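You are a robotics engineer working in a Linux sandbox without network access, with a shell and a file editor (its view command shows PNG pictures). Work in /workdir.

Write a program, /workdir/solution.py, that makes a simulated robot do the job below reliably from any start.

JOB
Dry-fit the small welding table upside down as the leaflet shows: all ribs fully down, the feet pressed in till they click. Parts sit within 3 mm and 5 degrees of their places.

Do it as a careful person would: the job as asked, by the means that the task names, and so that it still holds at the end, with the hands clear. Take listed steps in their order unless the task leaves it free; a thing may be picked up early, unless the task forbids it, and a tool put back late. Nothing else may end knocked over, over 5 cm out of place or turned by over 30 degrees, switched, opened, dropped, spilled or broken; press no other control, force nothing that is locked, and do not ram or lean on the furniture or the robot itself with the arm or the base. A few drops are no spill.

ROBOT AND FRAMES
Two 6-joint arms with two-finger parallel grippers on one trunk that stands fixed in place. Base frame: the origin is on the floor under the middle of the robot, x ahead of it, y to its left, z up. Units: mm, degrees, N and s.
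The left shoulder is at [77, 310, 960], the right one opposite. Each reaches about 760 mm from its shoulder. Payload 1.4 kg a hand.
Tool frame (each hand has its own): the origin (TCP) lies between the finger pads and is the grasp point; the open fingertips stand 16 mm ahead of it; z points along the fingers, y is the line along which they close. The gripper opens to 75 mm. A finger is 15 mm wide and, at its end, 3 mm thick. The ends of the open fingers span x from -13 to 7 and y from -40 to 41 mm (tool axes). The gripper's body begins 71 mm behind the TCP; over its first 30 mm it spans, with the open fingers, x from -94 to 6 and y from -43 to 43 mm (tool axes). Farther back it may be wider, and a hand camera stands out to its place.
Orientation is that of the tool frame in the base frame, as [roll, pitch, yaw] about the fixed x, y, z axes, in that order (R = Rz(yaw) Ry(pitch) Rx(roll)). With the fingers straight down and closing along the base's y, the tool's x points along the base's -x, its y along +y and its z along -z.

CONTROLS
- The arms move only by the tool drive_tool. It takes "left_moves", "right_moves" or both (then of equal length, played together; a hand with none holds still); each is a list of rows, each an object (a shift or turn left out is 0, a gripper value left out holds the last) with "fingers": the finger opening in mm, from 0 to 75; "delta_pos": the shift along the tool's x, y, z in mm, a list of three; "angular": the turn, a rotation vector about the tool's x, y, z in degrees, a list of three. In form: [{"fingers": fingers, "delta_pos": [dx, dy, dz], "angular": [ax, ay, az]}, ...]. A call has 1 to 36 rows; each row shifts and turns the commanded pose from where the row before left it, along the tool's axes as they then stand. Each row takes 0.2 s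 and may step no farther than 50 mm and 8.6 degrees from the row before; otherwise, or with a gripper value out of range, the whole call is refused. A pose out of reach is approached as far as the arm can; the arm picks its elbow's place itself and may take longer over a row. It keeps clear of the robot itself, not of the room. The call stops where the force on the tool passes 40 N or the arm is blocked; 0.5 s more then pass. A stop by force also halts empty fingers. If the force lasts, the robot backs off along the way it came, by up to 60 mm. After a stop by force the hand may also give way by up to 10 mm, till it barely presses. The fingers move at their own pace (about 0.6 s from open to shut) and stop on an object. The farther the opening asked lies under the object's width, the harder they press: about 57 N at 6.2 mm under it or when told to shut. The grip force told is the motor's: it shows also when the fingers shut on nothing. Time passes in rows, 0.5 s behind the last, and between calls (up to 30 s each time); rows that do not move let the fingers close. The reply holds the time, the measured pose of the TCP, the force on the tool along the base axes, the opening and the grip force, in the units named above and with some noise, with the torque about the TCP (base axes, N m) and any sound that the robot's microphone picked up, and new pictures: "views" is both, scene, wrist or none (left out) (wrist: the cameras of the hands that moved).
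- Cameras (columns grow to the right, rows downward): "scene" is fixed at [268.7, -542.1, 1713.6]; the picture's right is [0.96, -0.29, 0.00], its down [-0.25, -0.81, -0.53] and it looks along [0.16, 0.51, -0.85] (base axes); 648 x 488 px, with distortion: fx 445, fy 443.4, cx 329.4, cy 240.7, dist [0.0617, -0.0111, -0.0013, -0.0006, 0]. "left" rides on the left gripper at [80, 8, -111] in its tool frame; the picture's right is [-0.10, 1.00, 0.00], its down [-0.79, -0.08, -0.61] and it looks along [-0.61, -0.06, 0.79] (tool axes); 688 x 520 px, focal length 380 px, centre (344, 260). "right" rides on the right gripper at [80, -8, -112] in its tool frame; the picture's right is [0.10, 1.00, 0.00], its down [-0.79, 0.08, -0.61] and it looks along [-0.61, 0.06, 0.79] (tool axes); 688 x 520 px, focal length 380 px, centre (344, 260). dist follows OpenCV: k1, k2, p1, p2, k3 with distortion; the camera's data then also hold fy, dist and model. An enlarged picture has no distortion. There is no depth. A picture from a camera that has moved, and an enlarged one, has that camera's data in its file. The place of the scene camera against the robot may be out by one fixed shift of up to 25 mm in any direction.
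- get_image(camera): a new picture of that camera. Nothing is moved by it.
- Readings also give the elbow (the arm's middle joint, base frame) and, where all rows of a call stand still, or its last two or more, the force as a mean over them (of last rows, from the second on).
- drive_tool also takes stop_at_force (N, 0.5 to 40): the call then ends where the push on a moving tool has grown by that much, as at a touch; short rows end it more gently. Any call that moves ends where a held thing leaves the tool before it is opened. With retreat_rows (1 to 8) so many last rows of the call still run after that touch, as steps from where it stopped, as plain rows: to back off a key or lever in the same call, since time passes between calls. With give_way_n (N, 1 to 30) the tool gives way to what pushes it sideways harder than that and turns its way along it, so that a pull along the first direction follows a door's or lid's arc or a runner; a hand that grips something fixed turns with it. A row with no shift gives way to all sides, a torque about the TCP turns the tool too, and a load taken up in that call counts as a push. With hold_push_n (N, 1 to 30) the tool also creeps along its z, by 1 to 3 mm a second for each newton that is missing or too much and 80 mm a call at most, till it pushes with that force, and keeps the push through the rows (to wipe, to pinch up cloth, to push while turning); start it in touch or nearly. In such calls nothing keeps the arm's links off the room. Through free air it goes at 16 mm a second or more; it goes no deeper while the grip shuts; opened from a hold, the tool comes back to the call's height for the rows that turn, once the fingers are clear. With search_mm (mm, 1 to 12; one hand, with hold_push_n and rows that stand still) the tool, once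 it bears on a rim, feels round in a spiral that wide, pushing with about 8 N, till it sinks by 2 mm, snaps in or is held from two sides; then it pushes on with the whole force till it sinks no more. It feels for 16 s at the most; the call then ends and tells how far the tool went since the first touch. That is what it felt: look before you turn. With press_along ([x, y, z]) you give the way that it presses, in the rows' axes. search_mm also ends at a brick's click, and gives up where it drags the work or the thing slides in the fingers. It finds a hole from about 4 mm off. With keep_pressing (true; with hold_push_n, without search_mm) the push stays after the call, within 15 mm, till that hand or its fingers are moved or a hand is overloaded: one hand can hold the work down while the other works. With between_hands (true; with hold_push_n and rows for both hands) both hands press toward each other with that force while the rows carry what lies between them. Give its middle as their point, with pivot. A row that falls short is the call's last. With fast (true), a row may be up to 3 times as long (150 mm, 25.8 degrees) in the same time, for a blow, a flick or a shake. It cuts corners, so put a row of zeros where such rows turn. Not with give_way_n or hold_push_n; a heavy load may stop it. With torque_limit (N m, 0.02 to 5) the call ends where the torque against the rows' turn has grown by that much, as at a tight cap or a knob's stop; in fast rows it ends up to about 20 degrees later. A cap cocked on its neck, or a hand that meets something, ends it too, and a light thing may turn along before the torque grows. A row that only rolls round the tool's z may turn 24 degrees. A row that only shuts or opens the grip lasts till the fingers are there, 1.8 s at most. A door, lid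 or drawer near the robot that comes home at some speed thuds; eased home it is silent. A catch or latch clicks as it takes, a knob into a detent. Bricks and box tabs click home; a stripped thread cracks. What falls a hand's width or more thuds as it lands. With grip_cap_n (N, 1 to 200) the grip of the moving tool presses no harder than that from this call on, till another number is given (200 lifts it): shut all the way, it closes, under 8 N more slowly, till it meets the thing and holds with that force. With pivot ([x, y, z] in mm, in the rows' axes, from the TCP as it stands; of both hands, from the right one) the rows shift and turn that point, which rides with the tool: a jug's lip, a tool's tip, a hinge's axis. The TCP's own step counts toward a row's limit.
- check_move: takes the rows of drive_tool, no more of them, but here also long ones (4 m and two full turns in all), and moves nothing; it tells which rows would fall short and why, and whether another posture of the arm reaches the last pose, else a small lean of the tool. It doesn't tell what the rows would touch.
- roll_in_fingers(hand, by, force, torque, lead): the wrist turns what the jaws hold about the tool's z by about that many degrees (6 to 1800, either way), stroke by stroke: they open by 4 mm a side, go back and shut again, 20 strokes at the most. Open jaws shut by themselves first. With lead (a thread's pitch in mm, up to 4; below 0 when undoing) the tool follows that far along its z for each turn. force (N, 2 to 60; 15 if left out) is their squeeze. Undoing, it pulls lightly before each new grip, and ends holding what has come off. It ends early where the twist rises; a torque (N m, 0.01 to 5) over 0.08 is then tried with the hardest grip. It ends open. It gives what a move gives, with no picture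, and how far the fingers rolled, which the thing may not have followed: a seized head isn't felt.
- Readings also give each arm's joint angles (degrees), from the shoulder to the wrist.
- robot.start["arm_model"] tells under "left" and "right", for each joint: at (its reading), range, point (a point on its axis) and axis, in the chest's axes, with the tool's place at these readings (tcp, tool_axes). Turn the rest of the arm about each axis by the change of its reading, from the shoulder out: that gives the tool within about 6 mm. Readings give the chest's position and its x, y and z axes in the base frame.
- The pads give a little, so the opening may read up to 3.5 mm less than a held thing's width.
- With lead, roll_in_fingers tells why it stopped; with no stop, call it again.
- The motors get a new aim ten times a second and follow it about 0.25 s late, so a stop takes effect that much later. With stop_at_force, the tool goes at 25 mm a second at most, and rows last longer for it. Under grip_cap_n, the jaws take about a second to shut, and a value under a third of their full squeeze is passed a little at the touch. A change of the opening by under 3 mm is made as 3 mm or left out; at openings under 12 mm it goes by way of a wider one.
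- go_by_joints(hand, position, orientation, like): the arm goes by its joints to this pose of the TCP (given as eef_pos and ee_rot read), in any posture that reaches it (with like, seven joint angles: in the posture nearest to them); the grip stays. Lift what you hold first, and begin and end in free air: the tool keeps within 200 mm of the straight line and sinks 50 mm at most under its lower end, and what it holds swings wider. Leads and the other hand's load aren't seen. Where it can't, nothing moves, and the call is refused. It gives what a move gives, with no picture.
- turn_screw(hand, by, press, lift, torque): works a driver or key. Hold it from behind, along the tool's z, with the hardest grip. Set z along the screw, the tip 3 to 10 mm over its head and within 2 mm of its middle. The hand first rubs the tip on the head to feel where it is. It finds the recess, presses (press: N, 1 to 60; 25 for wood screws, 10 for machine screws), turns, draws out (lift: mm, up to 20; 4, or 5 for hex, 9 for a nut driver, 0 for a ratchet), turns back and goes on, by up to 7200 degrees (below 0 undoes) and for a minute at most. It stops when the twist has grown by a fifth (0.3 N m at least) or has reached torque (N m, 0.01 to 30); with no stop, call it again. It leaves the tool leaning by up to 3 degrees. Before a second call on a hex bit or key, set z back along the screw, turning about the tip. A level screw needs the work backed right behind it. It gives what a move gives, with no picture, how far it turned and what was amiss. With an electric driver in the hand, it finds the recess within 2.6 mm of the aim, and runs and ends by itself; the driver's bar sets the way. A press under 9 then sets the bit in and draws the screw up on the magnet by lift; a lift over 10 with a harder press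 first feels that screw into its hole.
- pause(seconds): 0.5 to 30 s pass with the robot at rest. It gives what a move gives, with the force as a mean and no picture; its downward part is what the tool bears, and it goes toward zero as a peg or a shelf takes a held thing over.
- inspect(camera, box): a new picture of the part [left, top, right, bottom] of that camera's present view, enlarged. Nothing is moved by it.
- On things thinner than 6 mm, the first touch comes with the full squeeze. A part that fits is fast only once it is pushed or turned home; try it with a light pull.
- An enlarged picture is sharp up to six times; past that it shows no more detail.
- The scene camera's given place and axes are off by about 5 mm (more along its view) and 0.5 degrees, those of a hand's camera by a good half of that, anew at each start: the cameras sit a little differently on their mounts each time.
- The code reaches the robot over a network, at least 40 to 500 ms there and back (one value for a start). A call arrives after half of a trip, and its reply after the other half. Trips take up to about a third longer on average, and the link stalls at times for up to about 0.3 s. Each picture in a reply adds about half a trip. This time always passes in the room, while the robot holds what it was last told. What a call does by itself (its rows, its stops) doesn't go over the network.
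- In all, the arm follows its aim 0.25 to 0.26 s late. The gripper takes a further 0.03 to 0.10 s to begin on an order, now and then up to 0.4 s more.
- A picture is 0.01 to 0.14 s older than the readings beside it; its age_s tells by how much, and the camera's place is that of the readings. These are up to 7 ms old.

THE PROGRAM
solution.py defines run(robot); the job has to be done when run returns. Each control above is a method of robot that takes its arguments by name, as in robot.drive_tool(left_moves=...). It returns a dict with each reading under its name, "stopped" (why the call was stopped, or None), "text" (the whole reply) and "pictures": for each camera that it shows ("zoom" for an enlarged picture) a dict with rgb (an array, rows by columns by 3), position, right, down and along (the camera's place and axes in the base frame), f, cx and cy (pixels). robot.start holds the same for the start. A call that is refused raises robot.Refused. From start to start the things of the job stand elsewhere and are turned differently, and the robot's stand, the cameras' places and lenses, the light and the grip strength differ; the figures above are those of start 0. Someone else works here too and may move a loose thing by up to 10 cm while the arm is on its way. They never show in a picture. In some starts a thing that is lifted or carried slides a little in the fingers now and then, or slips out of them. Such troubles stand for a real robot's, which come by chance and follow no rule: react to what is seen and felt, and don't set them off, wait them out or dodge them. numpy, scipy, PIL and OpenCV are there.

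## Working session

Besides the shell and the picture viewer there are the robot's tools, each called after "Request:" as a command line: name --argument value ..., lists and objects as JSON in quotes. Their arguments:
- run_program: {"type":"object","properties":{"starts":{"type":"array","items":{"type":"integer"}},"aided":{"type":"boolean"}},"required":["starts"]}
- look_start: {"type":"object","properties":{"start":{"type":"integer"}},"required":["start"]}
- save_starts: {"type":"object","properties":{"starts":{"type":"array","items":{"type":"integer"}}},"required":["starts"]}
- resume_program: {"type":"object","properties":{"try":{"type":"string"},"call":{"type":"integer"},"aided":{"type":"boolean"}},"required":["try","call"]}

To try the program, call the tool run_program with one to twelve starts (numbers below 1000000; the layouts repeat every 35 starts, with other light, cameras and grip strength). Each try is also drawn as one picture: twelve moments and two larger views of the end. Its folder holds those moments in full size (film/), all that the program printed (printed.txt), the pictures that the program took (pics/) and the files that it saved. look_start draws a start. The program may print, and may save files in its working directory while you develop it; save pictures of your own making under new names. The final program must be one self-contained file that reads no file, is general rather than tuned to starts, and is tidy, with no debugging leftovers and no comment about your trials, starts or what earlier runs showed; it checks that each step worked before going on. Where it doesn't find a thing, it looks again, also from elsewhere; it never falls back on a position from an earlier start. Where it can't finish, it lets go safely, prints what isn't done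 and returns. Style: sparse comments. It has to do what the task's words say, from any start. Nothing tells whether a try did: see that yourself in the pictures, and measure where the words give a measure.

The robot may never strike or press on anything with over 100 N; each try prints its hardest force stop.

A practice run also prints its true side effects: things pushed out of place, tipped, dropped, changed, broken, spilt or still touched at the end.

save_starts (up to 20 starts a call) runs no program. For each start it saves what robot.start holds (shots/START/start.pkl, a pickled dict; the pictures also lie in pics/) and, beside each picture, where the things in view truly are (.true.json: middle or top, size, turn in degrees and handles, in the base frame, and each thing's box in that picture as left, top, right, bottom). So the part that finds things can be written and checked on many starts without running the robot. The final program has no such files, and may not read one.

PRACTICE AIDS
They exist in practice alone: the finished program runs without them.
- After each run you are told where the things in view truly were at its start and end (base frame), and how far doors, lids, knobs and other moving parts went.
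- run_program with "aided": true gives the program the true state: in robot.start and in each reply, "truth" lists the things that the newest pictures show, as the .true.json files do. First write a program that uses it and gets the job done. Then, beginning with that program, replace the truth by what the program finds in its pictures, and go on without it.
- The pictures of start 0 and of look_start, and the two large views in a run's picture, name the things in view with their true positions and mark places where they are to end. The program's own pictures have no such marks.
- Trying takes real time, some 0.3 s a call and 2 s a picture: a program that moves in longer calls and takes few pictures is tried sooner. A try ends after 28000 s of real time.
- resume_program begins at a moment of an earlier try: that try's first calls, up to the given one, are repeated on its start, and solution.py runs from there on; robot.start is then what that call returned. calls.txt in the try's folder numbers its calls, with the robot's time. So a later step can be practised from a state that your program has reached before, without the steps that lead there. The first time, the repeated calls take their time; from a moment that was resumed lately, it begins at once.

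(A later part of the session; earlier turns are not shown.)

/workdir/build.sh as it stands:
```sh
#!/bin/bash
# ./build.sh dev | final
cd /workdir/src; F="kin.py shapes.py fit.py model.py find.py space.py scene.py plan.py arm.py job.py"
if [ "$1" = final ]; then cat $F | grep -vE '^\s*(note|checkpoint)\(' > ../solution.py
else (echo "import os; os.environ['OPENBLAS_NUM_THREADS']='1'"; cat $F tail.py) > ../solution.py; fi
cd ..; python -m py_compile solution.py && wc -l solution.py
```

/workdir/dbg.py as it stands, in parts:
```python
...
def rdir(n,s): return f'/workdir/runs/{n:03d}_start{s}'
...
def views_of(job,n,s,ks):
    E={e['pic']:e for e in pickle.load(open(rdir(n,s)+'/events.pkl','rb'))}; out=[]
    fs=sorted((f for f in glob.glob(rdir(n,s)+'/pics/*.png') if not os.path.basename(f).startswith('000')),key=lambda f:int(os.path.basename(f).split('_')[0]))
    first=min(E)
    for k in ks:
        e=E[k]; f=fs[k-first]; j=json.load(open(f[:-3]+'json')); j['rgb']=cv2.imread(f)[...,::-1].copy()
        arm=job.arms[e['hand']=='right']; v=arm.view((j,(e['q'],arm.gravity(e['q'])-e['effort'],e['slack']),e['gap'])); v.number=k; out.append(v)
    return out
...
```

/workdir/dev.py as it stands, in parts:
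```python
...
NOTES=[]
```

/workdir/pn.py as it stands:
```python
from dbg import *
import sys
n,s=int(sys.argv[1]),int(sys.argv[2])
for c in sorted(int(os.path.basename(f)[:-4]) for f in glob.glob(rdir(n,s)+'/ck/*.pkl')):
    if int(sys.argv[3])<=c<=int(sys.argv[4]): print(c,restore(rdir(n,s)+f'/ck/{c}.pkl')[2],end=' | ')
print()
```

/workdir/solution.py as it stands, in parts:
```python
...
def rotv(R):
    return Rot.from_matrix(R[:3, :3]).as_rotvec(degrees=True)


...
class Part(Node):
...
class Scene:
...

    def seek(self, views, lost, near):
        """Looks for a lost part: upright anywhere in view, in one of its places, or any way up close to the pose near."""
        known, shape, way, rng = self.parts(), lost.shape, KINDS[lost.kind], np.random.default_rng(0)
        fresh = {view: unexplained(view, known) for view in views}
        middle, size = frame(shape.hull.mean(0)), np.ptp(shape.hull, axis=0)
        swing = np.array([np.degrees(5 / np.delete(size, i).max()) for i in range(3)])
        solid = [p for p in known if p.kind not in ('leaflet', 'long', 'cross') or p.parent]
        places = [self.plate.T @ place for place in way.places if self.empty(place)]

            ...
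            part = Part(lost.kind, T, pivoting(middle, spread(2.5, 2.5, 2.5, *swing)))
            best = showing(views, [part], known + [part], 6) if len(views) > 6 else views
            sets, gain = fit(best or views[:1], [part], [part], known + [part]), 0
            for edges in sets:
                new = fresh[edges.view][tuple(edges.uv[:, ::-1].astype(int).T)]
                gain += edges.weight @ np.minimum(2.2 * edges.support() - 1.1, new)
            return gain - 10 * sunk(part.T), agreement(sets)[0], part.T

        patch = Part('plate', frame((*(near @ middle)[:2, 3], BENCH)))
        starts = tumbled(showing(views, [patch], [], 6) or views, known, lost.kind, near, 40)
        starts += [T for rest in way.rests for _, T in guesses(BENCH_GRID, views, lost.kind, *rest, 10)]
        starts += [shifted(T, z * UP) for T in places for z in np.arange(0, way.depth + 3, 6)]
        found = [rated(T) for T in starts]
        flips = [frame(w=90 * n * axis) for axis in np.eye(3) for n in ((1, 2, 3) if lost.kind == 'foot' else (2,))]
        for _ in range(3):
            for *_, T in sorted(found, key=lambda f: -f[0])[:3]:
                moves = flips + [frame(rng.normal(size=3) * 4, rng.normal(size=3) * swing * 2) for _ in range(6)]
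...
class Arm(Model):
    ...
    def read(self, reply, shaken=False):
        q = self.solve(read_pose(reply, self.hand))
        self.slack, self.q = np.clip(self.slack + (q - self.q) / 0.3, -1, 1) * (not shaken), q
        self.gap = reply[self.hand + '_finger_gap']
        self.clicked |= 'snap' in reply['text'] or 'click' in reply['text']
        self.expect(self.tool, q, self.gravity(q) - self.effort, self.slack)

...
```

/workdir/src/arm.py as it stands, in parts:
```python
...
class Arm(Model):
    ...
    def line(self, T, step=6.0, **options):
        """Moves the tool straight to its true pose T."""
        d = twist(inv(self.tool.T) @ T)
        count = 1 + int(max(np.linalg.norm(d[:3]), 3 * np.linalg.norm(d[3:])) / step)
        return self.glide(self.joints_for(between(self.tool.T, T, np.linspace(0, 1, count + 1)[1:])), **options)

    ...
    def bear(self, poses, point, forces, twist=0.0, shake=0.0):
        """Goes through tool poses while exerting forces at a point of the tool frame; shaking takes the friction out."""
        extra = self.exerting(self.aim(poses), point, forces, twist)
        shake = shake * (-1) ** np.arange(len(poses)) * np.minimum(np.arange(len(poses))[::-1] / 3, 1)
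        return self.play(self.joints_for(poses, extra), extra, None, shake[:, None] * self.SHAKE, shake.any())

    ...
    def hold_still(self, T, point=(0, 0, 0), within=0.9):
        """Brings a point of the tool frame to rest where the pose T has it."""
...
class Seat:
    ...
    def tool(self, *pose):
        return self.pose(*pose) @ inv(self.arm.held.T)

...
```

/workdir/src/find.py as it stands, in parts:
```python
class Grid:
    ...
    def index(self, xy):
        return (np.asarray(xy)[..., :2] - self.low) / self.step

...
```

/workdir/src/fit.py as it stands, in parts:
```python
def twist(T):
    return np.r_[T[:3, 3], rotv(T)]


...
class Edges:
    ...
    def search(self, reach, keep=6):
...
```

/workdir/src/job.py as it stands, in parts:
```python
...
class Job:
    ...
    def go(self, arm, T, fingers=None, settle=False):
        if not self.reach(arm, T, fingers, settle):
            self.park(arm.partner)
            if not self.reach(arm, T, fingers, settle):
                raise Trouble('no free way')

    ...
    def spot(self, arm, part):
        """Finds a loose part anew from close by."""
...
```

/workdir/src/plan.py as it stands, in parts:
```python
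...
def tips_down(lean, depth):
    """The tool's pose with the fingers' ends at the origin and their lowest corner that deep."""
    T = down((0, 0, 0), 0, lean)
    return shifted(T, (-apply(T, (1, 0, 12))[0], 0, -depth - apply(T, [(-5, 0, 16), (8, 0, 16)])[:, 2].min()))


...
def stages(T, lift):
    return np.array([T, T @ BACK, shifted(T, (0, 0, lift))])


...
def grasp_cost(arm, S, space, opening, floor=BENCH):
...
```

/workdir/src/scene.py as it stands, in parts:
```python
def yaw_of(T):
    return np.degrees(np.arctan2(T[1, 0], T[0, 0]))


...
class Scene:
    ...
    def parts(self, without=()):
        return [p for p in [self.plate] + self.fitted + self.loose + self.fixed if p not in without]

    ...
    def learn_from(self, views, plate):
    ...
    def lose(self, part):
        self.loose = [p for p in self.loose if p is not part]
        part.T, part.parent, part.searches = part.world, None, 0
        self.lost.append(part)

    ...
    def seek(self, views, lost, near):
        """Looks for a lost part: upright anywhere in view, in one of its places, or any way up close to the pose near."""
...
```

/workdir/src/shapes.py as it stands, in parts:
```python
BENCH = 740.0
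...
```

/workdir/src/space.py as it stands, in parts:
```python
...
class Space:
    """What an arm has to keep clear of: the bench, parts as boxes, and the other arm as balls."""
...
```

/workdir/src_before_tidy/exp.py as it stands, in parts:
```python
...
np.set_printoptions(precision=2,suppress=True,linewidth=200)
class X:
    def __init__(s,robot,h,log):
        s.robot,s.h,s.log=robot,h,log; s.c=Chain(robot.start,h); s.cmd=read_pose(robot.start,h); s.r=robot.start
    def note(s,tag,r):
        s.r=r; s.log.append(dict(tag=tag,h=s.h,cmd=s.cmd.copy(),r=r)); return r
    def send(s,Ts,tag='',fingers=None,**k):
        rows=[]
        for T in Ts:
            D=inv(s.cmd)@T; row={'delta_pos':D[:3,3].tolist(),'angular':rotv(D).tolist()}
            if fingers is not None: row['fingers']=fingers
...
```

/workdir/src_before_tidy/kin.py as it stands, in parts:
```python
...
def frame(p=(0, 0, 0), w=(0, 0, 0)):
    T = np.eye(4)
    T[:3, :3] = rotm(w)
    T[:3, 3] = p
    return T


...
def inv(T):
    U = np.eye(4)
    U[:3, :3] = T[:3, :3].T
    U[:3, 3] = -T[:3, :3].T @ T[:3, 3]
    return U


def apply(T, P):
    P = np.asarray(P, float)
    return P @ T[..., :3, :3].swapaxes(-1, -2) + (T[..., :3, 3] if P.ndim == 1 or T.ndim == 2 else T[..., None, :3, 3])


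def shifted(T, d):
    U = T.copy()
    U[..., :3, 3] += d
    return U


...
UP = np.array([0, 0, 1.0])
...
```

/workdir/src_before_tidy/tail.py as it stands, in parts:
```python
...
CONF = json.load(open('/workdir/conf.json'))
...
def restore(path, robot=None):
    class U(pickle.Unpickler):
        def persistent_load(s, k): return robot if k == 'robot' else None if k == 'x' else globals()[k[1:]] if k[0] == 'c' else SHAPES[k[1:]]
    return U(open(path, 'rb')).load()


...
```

View /tmp/m.png

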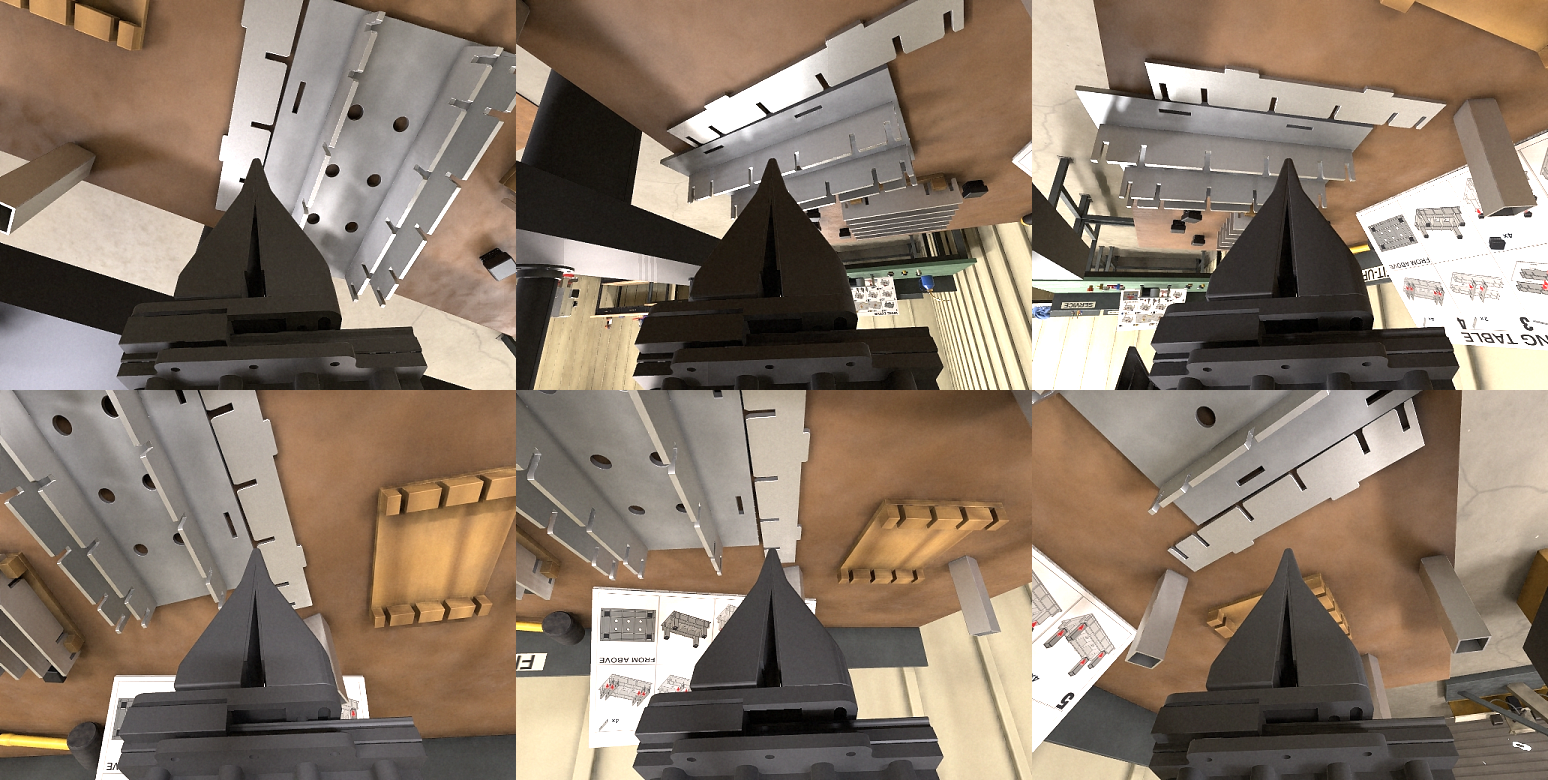

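```bash
cd /workdir; cat > src/exp_drag.py <<'EOF'
def experiment(robot, job):
    scene = job.scene
    part = [p for p in scene.loose if p.kind == 'long'][0]
    arm = job.arms[0]; tips = (1, 0, 16)
    away = -part.T[:3, 2] * (1, 1, 0)
    for gap, load, shift in CONF['drags']:
        top = part.middle + 2.5 * UP
        yaw = np.degrees(np.arctan2(away[1], away[0])) - (0 if gap else 90)
        best = min((frame(top, (0, 0, yaw + k)) @ tips_down(lean, 0) for k in (0, 180) for lean in (0, 10, 20)), key=lambda T: grasp_cost(arm, stages(T, 30)[:, None], Space(scene.parts([part])), gap)[0])
        T = best
        job.go(arm, shifted(T, 30 * UP), gap, settle=True)
        job.spot(arm, part)
        T = shifted(T, part.middle + 2.5 * UP - top)
        arm.hold_still(shifted(T, 8 * UP), tips, 2)
        arm.line(T, step=2)
        force = -load * UP
        arm.bear(np.array([T] * 4), tips, np.outer(np.linspace(0.25, 1, 4), force))
        for share in np.minimum(np.arange(1, 9) / 6, 1):
            step = shifted(T, share * shift * away)
            arm.bear(np.array([step] * 2), tips, force)
            lag = apply(step, tips) - apply(arm.tool.T, tips)
            force[:2] += 0.15 * lag[:2]
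            note('drag', lag, force)
        arm.line(shifted(step, 30 * UP), step=4, settle=True)
        before = part.T
        part.T = shifted(part.T, shift * away / 2)
        scene.lose(part); job.search(part)
        note('MOVED', gap, load, shift, part.middle - top, twist(inv(before) @ part.T))
EOF
echo '{"most":20,"resume":["046_start123/ck/186"],"exp":"/workdir/src/exp_drag.py","drags":[[50,5,25],[0,5,25],[50,10,-25]]}' > conf.json; ./build.sh dev
```

```text
2530 solution.py
```

Request:
resume_program --try "046_start123" --call 186

```text
start 123: the program ran to its end; ended at 851 s after 85 calls; force stops 0; side effects: none; picture: runs/047_start123/film.png
truly, at the start (base frame, mm): slotted table plate middle [481.0, -38.0, 743.0], turned 10.0 degrees; long tabbed rib middle [489.0, 347.0, 773.0], turned 3.0 degrees; long tabbed rib middle [492.0, 311.0, 773.0], turned 3.0 degrees; long tabbed rib middle [494.0, 275.0, 773.0], turned 3.0 degrees; long tabbed rib middle [496.0, 239.0, 773.0], turned 3.0 degrees; short cross rib middle [515.0, -205.0, 770.0], turned 1.0 degrees; short cross rib middle [515.0, -241.0, 770.0], turned 1.0 degrees; short cross rib middle [516.0, -277.0, 770.0], turned 1.0 degrees; short cross rib middle [517.0, -313.0, 770.0], turned 1.0 degrees; short cross rib middle [517.0, -349.0, 770.0], turned 1.0 degrees; short cross rib middle [518.0, -385.0, 770.0], turned 1.0 degrees; square tube leg middle [594.0, 155.0, 800.0], turned 25.0 degrees; square tube leg middle [539.0, 425.0, 800.0], turned 158.0 degrees; square tube leg middle [269.0, 258.0, 800.0], turned 172.0 degrees; square tube leg middle [394.0, 480.0, 800.0], turned -154.0 degrees; push-in foot middle [648.0, -264.0, 752.0], turned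 -101.0 degrees
truly, at the end (base frame, mm): slotted table plate middle [378.0, -33.0, 743.0], turned 10.0 degrees; long tabbed rib middle [428.0, 108.0, 742.0], turned 8.0 degrees; long tabbed rib middle [370.0, 16.0, 765.0], turned 10.0 degrees; long tabbed rib middle [393.0, -117.0, 765.0], turned 10.0 degrees; long tabbed rib middle [387.0, -82.0, 765.0], turned 10.0 degrees; short cross rib middle [515.0, -205.0, 770.0], turned 1.0 degrees; short cross rib middle [515.0, -241.0, 770.0], turned 1.0 degrees; short cross rib middle [516.0, -277.0, 770.0], turned 1.0 degrees; short cross rib middle [517.0, -313.0, 770.0], turned 1.0 degrees; short cross rib middle [517.0, -349.0, 770.0], turned 1.0 degrees; short cross rib middle [518.0, -385.0, 770.0], turned 1.0 degrees; square tube leg middle [594.0, 155.0, 800.0], turned 25.0 degrees; square tube leg middle [539.0, 425.0, 800.0], turned 158.0 degrees; square tube leg middle [269.0, 258.0, 800.0], turned 172.0 degrees; square tube leg middle [394.0, 480.0, 800.0], turned -154.0 degrees; push-in foot middle [648.0, -264.0, 752.0], turned -101.0 degrees
```

```bash
cd /workdir; grep -E 'drag|MOVED|SEEK|spot|CRASH|REPLY|Error' runs/047_start123/log.txt | cut -c1-150
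```

```text
189 558 spot long 0.96 252.36 0.95 [-1.1 -0.6 0.0 -0.2 -0.0 0.3] #60 
194 573 drag [3.4 1.0 1.8] [0.5 0.1 -5.0]
195 575 drag [2.5 3.8 2.0] [0.9 0.7 -5.0]
196 576 drag [1.6 6.9 2.1] [1.1 1.7 -5.0]
197 578 drag [-1.7 1.9 2.2] [0.9 2.0 -5.0]
198 579 drag [-1.4 0.9 2.0] [0.6 2.2 -5.0]
199 580 drag [0.2 -0.8 2.3] [0.7 2.0 -5.0]
200 582 drag [0.1 -1.1 2.2] [0.7 1.9 -5.0]
201 583 drag [0.1 -1.2 2.3] [0.7 1.7 -5.0]
215 635 SEEK long 535.04 0.87 0 [402.2 125.8 743.0] 89.83
215 635 MOVED 50 5 25 [1.0 13.1 -1.7] [-2.5 -0.3 -12.6 0.3 0.6 0.0]
217 665 spot long 0.99 71.96 0.99 [-1.0 -0.0 0.2 -0.2 -0.1 0.2] #67 
221 676 drag [3.7 1.5 1.6] [0.5 0.2 -5.0]
222 678 drag [3.4 5.2 1.9] [1.1 1.0 -5.0]
223 679 drag [2.1 5.4 1.9] [1.4 1.8 -5.0]
224 680 drag [0.7 3.9 1.6] [1.5 2.4 -5.0]
225 682 drag [-0.9 -0.1 1.8] [1.3 2.4 -5.0]
226 683 drag [-1.9 1.1 1.7] [1.1 2.5 -5.0]
227 685 drag [-1.7 0.7 1.9] [0.8 2.6 -5.0]
228 686 drag [-2.1 0.2 1.6] [0.5 2.7 -5.0]
243 742 SEEK long 633.41 0.93 0 [403.5 133.4 742.7] 89.46
243 742 MOVED 0 5 25 [1.3 7.6 -2.8] [-1.8 0.1 -7.4 0.3 -0.8 179.6]
246 777 spot long 0.96 253.34 0.96 [1.4 0.2 -0.1 0.7 0.1 0.3] #74 
250 788 drag [3.2 -3.5 2.3] [0.5 -0.5 -10.0]
251 789 drag [4.1 -7.1 2.7] [1.1 -1.6 -10.0]
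252 790 drag [5.3 -10.8 2.4] [1.9 -3.2 -10.0]
253 792 drag [3.9 -8.6 2.6] [2.5 -4.5 -10.0]
254 793 drag [-1.4 -2.4 2.6] [2.3 -4.9 -10.0]
255 795 drag [-1.6 -0.3 2.7] [2.0 -4.9 -10.0]
256 796 drag [-1.9 0.1 2.6] [1.7 -4.9 -10.0]
257 798 drag [-2.1 0.3 2.7] [1.4 -4.9 -10.0]
271 850 SEEK long 633.87 0.92 0 [411.7 116.0 742.6] 89.64
271 850 MOVED 50 10 -25 [8.2 -17.4 -2.6] [2.1 -0.3 18.8 -3.8 0.9 179.6]
```

```bash
cd /workdir; for n in 036 037 038 040 046; do for d in runs/${n}_start*; do awk -v d=${d##*/} '/left the tool/{l=1} / TROUBLE Lost/{k=$5; w=$6; pend=1; printf "\n%s %s %s %s ", d, k, w, (l?"SLIP":"-"); l=0; c=0} / SEEK /{if(pend&&c<2){printf "S(%d|%d,%d,%d|%d) ", $5,substr($8,2),$9,$10,$11; c++; if($5>30)pend=0}}' $d/log.txt; done; done | grep -E ' (long|cross) '; echo; for n in 036 037 038 040 046; do cat runs/${n}_start*/log.txt; done | grep 'TROUBLE Lost' | awk '{print $5,$6}' | sort | uniq -c; grep -L 'dry-fitted' runs/0{36,37,38,40,46}_start*/printed.txt | xargs tail -n 1
```

```text
036_start65 long insert SLIP S(667|450,18,771|0) 
036_start65 cross pick SLIP S(348|539,-297,769|0) 
036_start66 cross insert SLIP S(288|542,-248,768|89) 
036_start73 cross insert SLIP S(482|504,-409,768|89) 
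037_start73 long pick SLIP S(525|460,188,773|0) 
038_start65 long trials SLIP S(409|540,26,748|91) 
038_start65 long stand_up SLIP S(582|534,22,748|89) 
038_start65 long trials SLIP S(302|412,372,783|33) 
038_start68 long trials SLIP S(432|421,94,760|128) 
038_start68 long trials SLIP S(296|339,-247,781|78) 
040_start77 long pick SLIP S(522|489,254,772|0) 
040_start77 long insert SLIP S(339|506,364,781|6) 
040_start77 long pick SLIP S(316|507,362,781|6) 
046_start115 cross pick SLIP S(258|525,-272,770|0) 
046_start123 long insert SLIP S(630|401,112,742|90) 

      2 cross insert
      2 cross pick
      1 foot bring_plate
      1 foot insert
     10 foot pick
      2 foot trials
      5 leg insert
      1 leg pick
      1 leg stand_up
      1 leg trials
      3 long insert
      3 long pick
      1 long stand_up
      4 long trials
==> runs/036_start71/printed.txt <==


==> runs/038_start49/printed.txt <==


==> runs/040_start76/printed.txt <==


==> runs/046_start123/printed.txt <==
Not fitted: 1 x long rib, 6 x cross rib, 4 x leg, 4 x foot (a part or its place is out of reach)
```

```bash
cd /workdir; f() { echo "== $1"; grep -E 'HOP|TROUBLE|SEEK|FORCED|gripped|at grasp|spot| seen ' runs/043_start$1/log.txt | awk -v a=$2 -v b=$3 '$1>=a&&$1<=b' | sed -E 's/\[<Frame.*//' | cut -c1-150; }; f 93 160 260; f 93 408 430; f 99 140 250 ; python pn.py 43 93 160 200; python pn.py 43 99 140 200;  python pn.py 43 91 180 320; python pn.py 43 90 260 300
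```

```text
== 93
161 472 spot long 0.96 85.39 0.95 [1.7 -0.4 0.1 0.2 0.1 0.0] #48 
163 482 at grasp [1.4 0.4 0.5 -0.1 0.2 0.1]
164 483 gripped 4.60 [1.2 0.4 0.5 -0.1 0.3 0.1]
166 489 FORCED long [373.3 26.2 811.0]
169 494 TROUBLE Lost long insert
183 542 SEEK long 501.46 0.94 0 [376.1 21.9 748.8] 89.59
183 542 HOP long left True 3.80 [397.6 204.1 813.1] [368.0 25.7 790.0] [-0.9 -10.0] 5.00 [0.0 0.0 0.0]
185 578 spot long 0.89 135.49 0.89 [0.6 0.4 0.4 -2.1 -0.4 0.0] #55 
187 589 at grasp [1.2 0.4 1.1 -0.1 0.2 0.0]
188 590 gripped 4.60 [1.3 0.5 1.0 -0.1 0.2 0.0]
206 642 seen [0.9 -4.9 11.1 -1.2 -0.0 0.1]
219 675 seen [1.9 -6.8 10.9 -1.6 -0.1 -0.1]
236 720 seen [-0.1 -8.7 10.5 -1.9 0.0 0.1]
249 753 seen [1.2 -6.3 10.5 -1.5 -0.0 -0.3]
250 756 TROUBLE Snag('a part does not go in') 
259 785 HOP long left True 3.55 [410.8 380.4 790.0] [367.7 25.9 790.0] [-1.7 -20.0] 5.00 [0.0 0.0 0.0]
== 93
408 1198 TROUBLE Snag('a part does not go in') 
417 1227 HOP long left False 23.05 [373.8 -2.4 749.0] False [12.9 -7.9] 44.00 [0.0 0.0 0.0]
419 1236 spot long 0.18 114.40 0.15 [1.1 -2.6 0.1 3.3 1.4 -0.3] #124 
419 1236 TROUBLE Lost long pick
== 99
140 455 HOP long left True 8.30 [375.9 256.1 798.4] [520.3 1.1 790.0] [-2.5 -30.0] 5.00 [0.0 0.0 0.0]
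143 467 spot long 0.90 79.09 0.90 [-0.6 0.2 0.3 0.6 -0.1 0.1] #50 
145 477 at grasp [1.9 0.2 0.6 -0.2 0.3 -0.0]
146 479 gripped 4.60 [1.7 0.2 0.7 -0.1 0.3 -0.0]
148 489 FORCED long [525.5 0.3 807.3]
151 494 TROUBLE Lost long insert
164 536 SEEK long 58.19 0.77 0 [562.7 5.4 764.2] 5.26
164 536 HOP long left True 8.35 [371.5 291.9 798.6] [520.3 1.1 790.0] [-2.5 -30.0] 5.00 [0.0 0.0 0.0]
167 574 spot long 0.97 76.25 0.97 [0.3 0.1 -0.0 0.4 -0.0 -0.0] #57 
169 584 at grasp [0.3 0.1 0.2 0.1 0.1 0.0]
170 586 gripped 4.60 [0.3 0.2 0.2 0.0 0.1 0.0]
192 655 seen [1.6 -6.3 5.6 -1.3 -0.1 -0.3]
210 706 seen [3.3 -6.2 5.3 -0.9 0.0 -0.6]
231 766 seen [3.6 -7.6 5.0 -0.9 0.3 -0.5]
246 807 seen [1.5 -8.2 4.9 -0.9 0.2 -0.3]
247 810 TROUBLE Snag('a part does not go in') 
169 48 | 183 54 | 
140 49 | 151 50 | 164 56 | 
188 59 | 202 65 | 312 115 | 
265 98 | 278 104 | 292 110 | 
```

```bash
cd /workdir; cat > m3.py <<'EOF'
import sys,glob,os,cv2,numpy as np
ims=[]
for a in sys.argv[1:]:
    d,ks=a.split(':'); fs=sorted((f for f in glob.glob('runs/'+d+'/pics/*.png') if not os.path.basename(f).startswith('000')),key=lambda f:int(os.path.basename(f).split('_')[0]))
    ims+=[cv2.convertScaleAbs(cv2.resize(cv2.imread(fs[int(k)-1])[:400],(516,300),interpolation=cv2.INTER_AREA),alpha=1.4) for k in ks.split(',')]
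while len(ims)%3: ims.append(ims[0]*0)
cv2.imwrite('/tmp/m.png',np.vstack([np.hstack(ims[i:i+3]) for i in range(0,len(ims),3)]))
EOF
python m3.py 043_start93:49,51,53 043_start99:51,53,55 043_start91:60,62,64 043_start90:99,101,103
```

```text
(no output)
```

View /tmp/m.png

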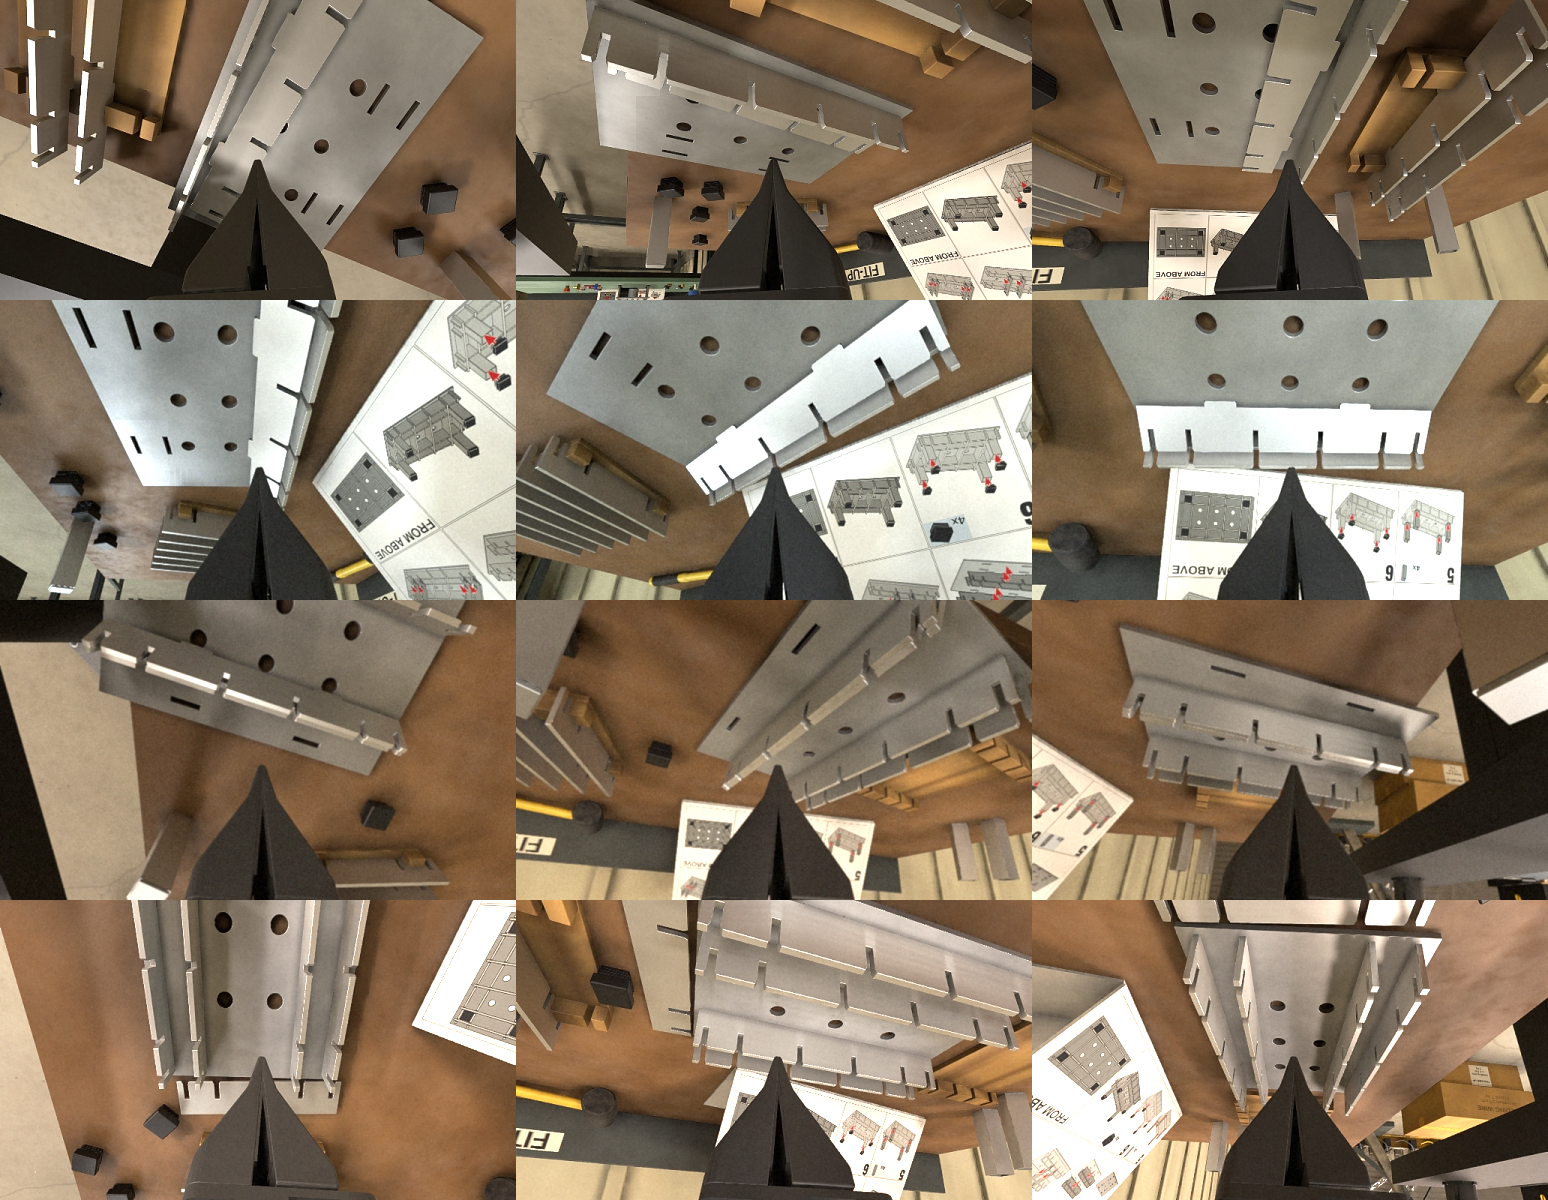

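```bash
cd /workdir; sed -n '/^def tumbled/,/^def [a-z]*(.*\n/p' src/find.py | head -75; cat > t83.py <<'EOF'
from dbg import *
import time
for n,s,c,pics in ((43,99,151,range(51,57)),(43,91,188,range(60,66))):
    j,_,p=restore(rdir(n,s)+f'/ck/{c}.pkl')
    views=views_of(j,n,s,pics); sc=j.scene
    lost=sc.lost[0]; P=inv(sc.plate.T); print(s,'lost at',np.round((P@lost.T)[:3,3]),[np.round(q.T[:3,3]) for q in sc.fitted])
    sc.learn_from(views,sc.plate)
    t=time.time(); print(sc.seek(views,lost,lost.T),NOTES[-1:],time.time()-t)
    print(np.round(P@lost.T,2)[:3])
EOF
python t83.py; grep -o 'long tabbed rib[^;]*' runs/043_start91/*.txt | tail -4
```

```text
def tumbled(views, known, kind, near, count):
    """Likely poses of a part that may lie any way up close to the pose near: random ones that climb the new edges."""
    shape, rng = SHAPES[kind], np.random.default_rng(0)
    middle, length = shape.hull.mean(0), np.ptp(shape.hull, axis=0).max() / 2
    lengthwise = frame(w=(0, 90 * (kind == 'leg'), 0)) @ frame(-middle)
    images = [np.dstack([view.log, unexplained(view, known) * view.clear]) for view in views]
    S = shape.pieces[shape.pieces[:, 12] > 0]
    S = S[rng.permutation(len(S))[:120]]
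    P, along, n1, n2 = apply(lengthwise, S[:, :3]), *(S[:, i:i + 3] @ lengthwise[:3, :3].T for i in (3, 6, 9))
    outline = np.float32([np.c_[P, np.ones(len(P))], np.c_[P + along, np.ones(len(P))]]).swapaxes(1, 2)
    faces = np.float32([np.c_[n, -(n * P).sum(1)] for n in (n1, n2)]).swapaxes(1, 2)

    grid = Grid(near[:2, 3] - 300, near[:2, 3] + 300, 3.0)
    space = Space(known, exact=True)
    solid = np.array([space.clearance(np.insert(grid.xy, 2, BENCH + z, -1).reshape(-1, 1, 3), np.zeros(1), BENCH - 2) < 1
                      for z in range(-3, 130, 3)]).reshape(-1, *grid.size)

    def poses(X):
        return shifted(spin(2, X[:, 3]) @ spin(1, X[:, 4]) @ spin(0, X[:, 5]), X[:, :3])

    def score(X, maps, some):
        T, total = poses(X), 0
        for view, edges in zip(views, maps):
            C = np.float32(inv(view.camera) @ T)
            a, b = ((C[:, 0] @ p + 1j * (C[:, 1] @ p)) * view.f / np.maximum(C[:, 2] @ p, 30) for p in outline[..., :some])
            at = a + complex(*view.centre + 0.5)
            inside = (at.real > 0) & (at.real < view.size[0]) & (at.imag > 0) & (at.imag < view.size[1])
            edge = edges.ravel()[(at.imag.astype(np.int32) * view.size[0] + at.real.astype(np.int32)) * inside]
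            eye = np.float32(np.c_[-np.einsum('nij,ni->nj', C[:, :3, :3], C[:, :3, 3]), np.ones(len(C))])
            facing = np.maximum(eye @ faces[0, :, :some], eye @ faces[1, :, :some]) > 0
            total = total - ((edge * np.conj(b - a) ** 2).real / (np.abs(b - a) ** 2 + 4) * (inside & facing)).mean(1)
        cells = [((T[:, i] @ outline[0, :, :some] - low) / 3 + 0.5).astype(int)
                 for i, low in zip((2, 0, 1), (BENCH - 3, *grid.low))]
        return total / len(views) - 0.3 * solid.ravel()[np.ravel_multi_index(cells, solid.shape, 'clip')].mean(1)

    def drawn(n):
        X = rng.normal(size=(n, 6)) * (45, 45, 0, 1, 1, 1) + (*apply(near, middle)[:2], 0, 0, 0, 0)
        X[:, 3] = yaw_of(near @ inv(lengthwise)) + X[:, 3] * rng.choice((5, 5, 20, 180) if length > 90 else (180,), n)
        X[:, 4] *= rng.choice((0, 0, 4, 20) if length > 90 else (0, 0, 15, 50), n)
        X[:, 5] = rng.choice(range(0, 360, 90), n) + X[:, 5] * rng.choice((0, 40), n)
        X[:, 2] = BENCH - (poses(X)[:, 2] @ outline[0]).min(1) + rng.uniform(0, 55, n) * (rng.random(n) < 0.6)
        return X

    X, stride = None, np.array([3, 3, 4, 200 / length, 200 / length, 12])
    for blur, some, keep in ((5.0, 50, 900), (3.0, 80, 300), (1.6, 120, 300)):
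        maps = [edge_map(image, blur) for image in images]
        if X is None:
            X = np.vstack([X[np.argsort(-score(X, maps, some))[:20]] for X in (drawn(3000) for _ in range(100))])
        best = score(X, maps, some)
        for _ in range(40):
            Y = X + rng.normal(size=X.shape) * stride * blur / 5 * (rng.random(X.shape) < 0.6)
            Y[:, :3] += poses(X)[:, :3, 0] * rng.normal(size=(len(X), 1)) * length / 12 * (rng.random((len(X), 1)) < 0.3)
            new = score(Y, maps, some)
            X, best = np.where((new > best)[:, None], Y, X), np.maximum(new, best)
        X = X[np.argsort(-best)[:keep]]
    found = []
    for T in poses(X):
        gaps = (cdist(apply(T, P), apply(other, P)).min(1).mean() for other in found)
        if len(found) < count and all(gap > length / 40 + 4 for gap in gaps):
            found.append(T)
    return [T @ lengthwise for T in found]
99 lost at [ -1. -54.  86.] [array([ -0., -85.,  44.])]
True [('SEEK', 'long', np.float64(58.18601423149498), np.float64(0.7656323344551361), np.int64(0), array([562.73,   5.43, 764.15]), np.float64(5.263481617717286))] 26.54643225669861
[[ -1.    -0.     0.    -0.67]
 [  0.    -1.    -0.09 -94.17]
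 [  0.    -0.09   1.    42.55]]
91 lost at [  5. -69. 138.] [array([ 0., 85., 44.]), array([-0., 49., 44.]), array([  0., -49.,  44.])]
False [('SEEK', 'long', np.float64(-101.69025825965905), np.float64(0.6368713322686014), np.int64(2), array([359.95, -93.78, 762.78]), np.float64(3.579925398637002))] 24.929628133773804
[[  1.     0.    -0.01   5.35]
 [ -0.     1.     0.01 -68.66]
 [  0.01  -0.01   1.   138.16]]
```

```bash
cd /workdir; sed -n '/^def unexplained/,/^def tumbled/p' src/find.py; cat > t84.py <<'EOF'
from dbg import *
import time,inspect,re
src=open('solution.py').read(); body=src[src.index('    def seek('):src.index('        patch = Part(')]
exec('class X:\n'+body+'        return rated,sunk\n',globals())
for n,s,c,pics,y in ((43,99,151,range(51,57),-49.25),(43,91,188,range(60,66),-85),(43,91,188,range(60,66),-68)):
    j,_,p=restore(rdir(n,s)+f'/ck/{c}.pkl')
    views=views_of(j,n,s,pics); sc=j.scene
    lost=sc.lost[0]; P=inv(sc.plate.T)
    sc.learn_from(views,sc.plate)
    rated,sunk=X.seek(sc,views,lost,lost.T)
    for z in (0,5):
      for a in range(-60,61,15):
        T=sc.plate.T@frame((0,y,z),(a,0,0))@frame((0,0,44))
        g,sh,T=rated(T)
        if g+10*sunk(T)>60: print(s,y,z,a,round(g),round(sh,2),sunk(T),np.round((P@T)[:3,3],1),np.round(rotv(P@T),1))
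EOF
python t84.py
```

```text
def unexplained(view, parts):
    """Where in a view no edge of these parts lies."""
    edges, mask = Edges(view, parts, parts), np.ones(view.clear.shape, np.float32)
    for uv, along in zip(edges.uv, edges.along):
        cv2.line(mask, (uv - along / 2).round().astype(int), (uv + along / 2).round().astype(int), 0, 4)
    return mask


def doubled_edges(colours, faint, across=(1, 0)):
    """Edges as complex numbers with twice their normals' angles; all but faint ones have about the same size."""
    g = cv2.Sobel(colours, cv2.CV_32F, *across) + 1j * cv2.Sobel(colours, cv2.CV_32F, *across[::-1])
    g = (g ** 2).mean(-1) + 2 * ((g - g.mean(-1, keepdims=True)) ** 2).mean(-1)
    size = np.abs(g)
    return g / (0.6 * cv2.dilate(size, np.ones((3, 3))) + 0.4 * size + faint)


def edge_field(grid, views, z):
    """The views' edges on the level z; what truly lies on that level adds up."""
    total, weights = 0, 0
    for view in views:
        colours, weight = grid.rectify(view, z)
        total, weights = total + weight * doubled_edges(colours, 0.05, (0, 1)), weights + weight
    return total / (weights + 0.25)


def guesses(grid, views, kind, rest, yaws, count):
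    """Likely poses of a part that stands as in the pose rest, by the outline of its top."""
    S = SHAPES[kind].pieces
    P, along = apply(rest, S[:, :3]), S[:, 3:6] @ rest[:3, :3].T
    z = P[:, 2].max()
    top = (P[:, 2] > z - 0.5) & (np.abs(along[:, 2]) < 0.1)
    P, along = np.vstack([P[top] + k * along[top] for k in (-1 / 3, 0, 1 / 3)]), np.tile(along[top], (3, 1))
    values = -np.exp(2j * np.arctan2(along[:, 1], along[:, 0])) / len(P)
    field = edge_field(grid, views, z)
    found = grid.best(field, lambda yaw: (P @ rotm((0, 0, yaw)).T, values * np.exp(2j * np.radians(yaw))), yaws)
    return [(score, T @ rest) for score, T in grid.peaks(*found, 0, 14, count)]


def edge_map(image, blur):
    """A picture's new edges, spread out and made to add up to nothing."""
    g = (doubled_edges(image[..., :3].copy(), 0.02) * image[..., 3]).astype(np.complex64)
    g = np.dstack([g.real, g.imag])
    g = (cv2.GaussianBlur(g, (0, 0), blur) - 0.7 * cv2.GaussianBlur(g, (0, 0), 3 * blur)) * blur
    return g.view(np.complex64)[..., 0]


def tumbled(views, known, kind, near, count):
99 -49.25 0 30 -591 0.74 67 [ -0.5 -86.7  28.3] [53.2 -0.1  0. ]
99 -49.25 0 45 -586 0.75 67 [ -0.5 -86.7  28.2] [53.3 -0.2  0. ]
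99 -49.25 0 60 -587 0.75 67 [ -0.5 -86.7  28.2] [53.4 -0.2  0. ]
99 -49.25 5 30 -546 0.79 69 [ -0.5 -86.3  28.7] [52.1 -0.1  0. ]
99 -49.25 5 45 -586 0.74 67 [ -0.5 -86.7  28.3] [53.3 -0.1  0. ]
99 -49.25 5 60 -583 0.75 67 [ -0.5 -86.7  28.2] [53.4 -0.2  0. ]
```

```bash
cd /workdir; cat > src/exp_drag.py <<'EOF'
def experiment(robot, job):
    scene = job.scene
    part = [p for p in scene.loose if p.kind == 'long'][0]
    arm = job.arms[0]; tips = (1, 0, 16)
    away = -part.T[:3, 2] * (1, 1, 0)
    for gap, across, lean, load, shift in CONF['drags']:
        top = part.middle + 2.5 * UP
        yaw = np.degrees(np.arctan2(away[1], away[0])) - 90 * across
        T = min((frame(top, (0, 0, yaw + k)) @ tips_down(lean, 0) for k in (0, 180)), key=lambda T: grasp_cost(arm, stages(T, 30)[:, None], Space(scene.parts([part])), gap, BENCH - 3)[0])
        job.go(arm, shifted(T, 30 * UP), gap, settle=True)
        job.spot(arm, part)
        T = shifted(T, part.middle + 2.5 * UP - top); top = part.middle
        arm.hold_still(shifted(T, 8 * UP), tips, 2)
        arm.line(T, step=2)
        force = -load * UP
        arm.bear(np.array([T] * 4), tips, np.outer(np.linspace(0.25, 1, 4), force))
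        at = apply(arm.tool.T, tips)
        for share in np.minimum(np.arange(1, 11) / 8, 1):
            step = shifted(T, share * shift * away)
            arm.bear(np.array([step] * 2), tips, force)
            lag = apply(step, tips) - apply(arm.tool.T, tips)
            force[:2] += 0.2 * lag[:2]
        went = apply(arm.tool.T, tips) - at
        arm.line(shifted(step, 30 * UP), step=4, settle=True)
        before = part.T
        part.T = shifted(part.T, shift * away * 0.7)
        scene.lose(part); job.search(part)
        note('MOVED', gap, across, lean, load, shift, went, force, part.middle - top, yaw_of(part.T @ inv(before)))
EOF
echo '{"most":20,"resume":["046_start123/ck/186"],"exp":"/workdir/src/exp_drag.py","drags":[[24,1,10,15,40],[24,0,10,15,-30],[24,1,30,15,30],[24,0,0,22,-30],[24,0,10,8,30]]}' > conf.json; ./build.sh dev
```

```text
2530 solution.py
```

Request:
resume_program --try "046_start123" --call 186

```text
start 123: the program ran to its end; ended at 1079 s after 151 calls; force stops 0; side effects: none; picture: runs/048_start123/film.png
truly, at the start (base frame, mm): slotted table plate middle [481.0, -38.0, 743.0], turned 10.0 degrees; long tabbed rib middle [489.0, 347.0, 773.0], turned 3.0 degrees; long tabbed rib middle [492.0, 311.0, 773.0], turned 3.0 degrees; long tabbed rib middle [494.0, 275.0, 773.0], turned 3.0 degrees; long tabbed rib middle [496.0, 239.0, 773.0], turned 3.0 degrees; short cross rib middle [515.0, -205.0, 770.0], turned 1.0 degrees; short cross rib middle [515.0, -241.0, 770.0], turned 1.0 degrees; short cross rib middle [516.0, -277.0, 770.0], turned 1.0 degrees; short cross rib middle [517.0, -313.0, 770.0], turned 1.0 degrees; short cross rib middle [517.0, -349.0, 770.0], turned 1.0 degrees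; short cross rib middle [518.0, -385.0, 770.0], turned 1.0 degrees; square tube leg middle [594.0, 155.0, 800.0], turned 25.0 degrees; square tube leg middle [539.0, 425.0, 800.0], turned 158.0 degrees; square tube leg middle [269.0, 258.0, 800.0], turned 172.0 degrees; square tube leg middle [394.0, 480.0, 800.0], turned -154.0 degrees; push-in foot middle [648.0, -264.0, 752.0], turned -101.0 degrees
truly, at the end (base frame, mm): slotted table plate middle [379.0, -34.0, 743.0], turned 10.0 degrees; long tabbed rib middle [420.0, 127.0, 742.0], turned 9.0 degrees; long tabbed rib middle [370.0, 15.0, 765.0], turned 10.0 degrees; long tabbed rib middle [393.0, -118.0, 765.0], turned 10.0 degrees; long tabbed rib middle [387.0, -82.0, 765.0], turned 10.0 degrees; short cross rib middle [515.0, -205.0, 770.0], turned 1.0 degrees; short cross rib middle [515.0, -241.0, 770.0], turned 1.0 degrees; short cross rib middle [516.0, -277.0, 770.0], turned 1.0 degrees; short cross rib middle [517.0, -313.0, 770.0], turned 1.0 degrees; short cross rib middle [517.0, -349.0, 770.0], turned 1.0 degrees; short cross rib middle [518.0, -385.0, 770.0], turned 1.0 degrees; square tube leg middle [594.0, 155.0, 800.0], turned 25.0 degrees; square tube leg middle [539.0, 425.0, 800.0], turned 158.0 degrees; square tube leg middle [269.0, 258.0, 800.0], turned 172.0 degrees; square tube leg middle [394.0, 480.0, 800.0], turned -154.0 degrees; push-in foot middle [648.0, -264.0, 752.0], turned -101.0 degrees
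```

```bash
cd /workdir; grep -E 'MOVED|CRASH|REPLY|Error' runs/048_start123/log.txt | cut -c1-150
```

```text
217 637 MOVED 24 1 10 15 40 [-7.3 39.1 -0.0] [1.9 5.3 -15.0] [-6.8 36.8 0.9] 2.55
247 748 MOVED 24 0 10 15 -30 [11.1 -34.2 0.4] [-1.8 1.1 -15.0] [11.0 -32.0 0.0] -1.30
277 859 MOVED 24 1 30 15 30 [-7.9 33.5 -0.4] [3.6 1.7 -15.0] [-5.6 28.1 -0.2] -0.36
307 969 MOVED 24 0 0 22 -30 [5.5 -35.7 1.1] [2.2 -7.6 -22.0] [3.9 -35.2 -1.0] -2.59
337 1078 MOVED 24 0 10 8 30 [-4.2 30.3 -0.6] [0.9 1.5 -8.0] [-4.5 27.7 0.1] -158.88
```

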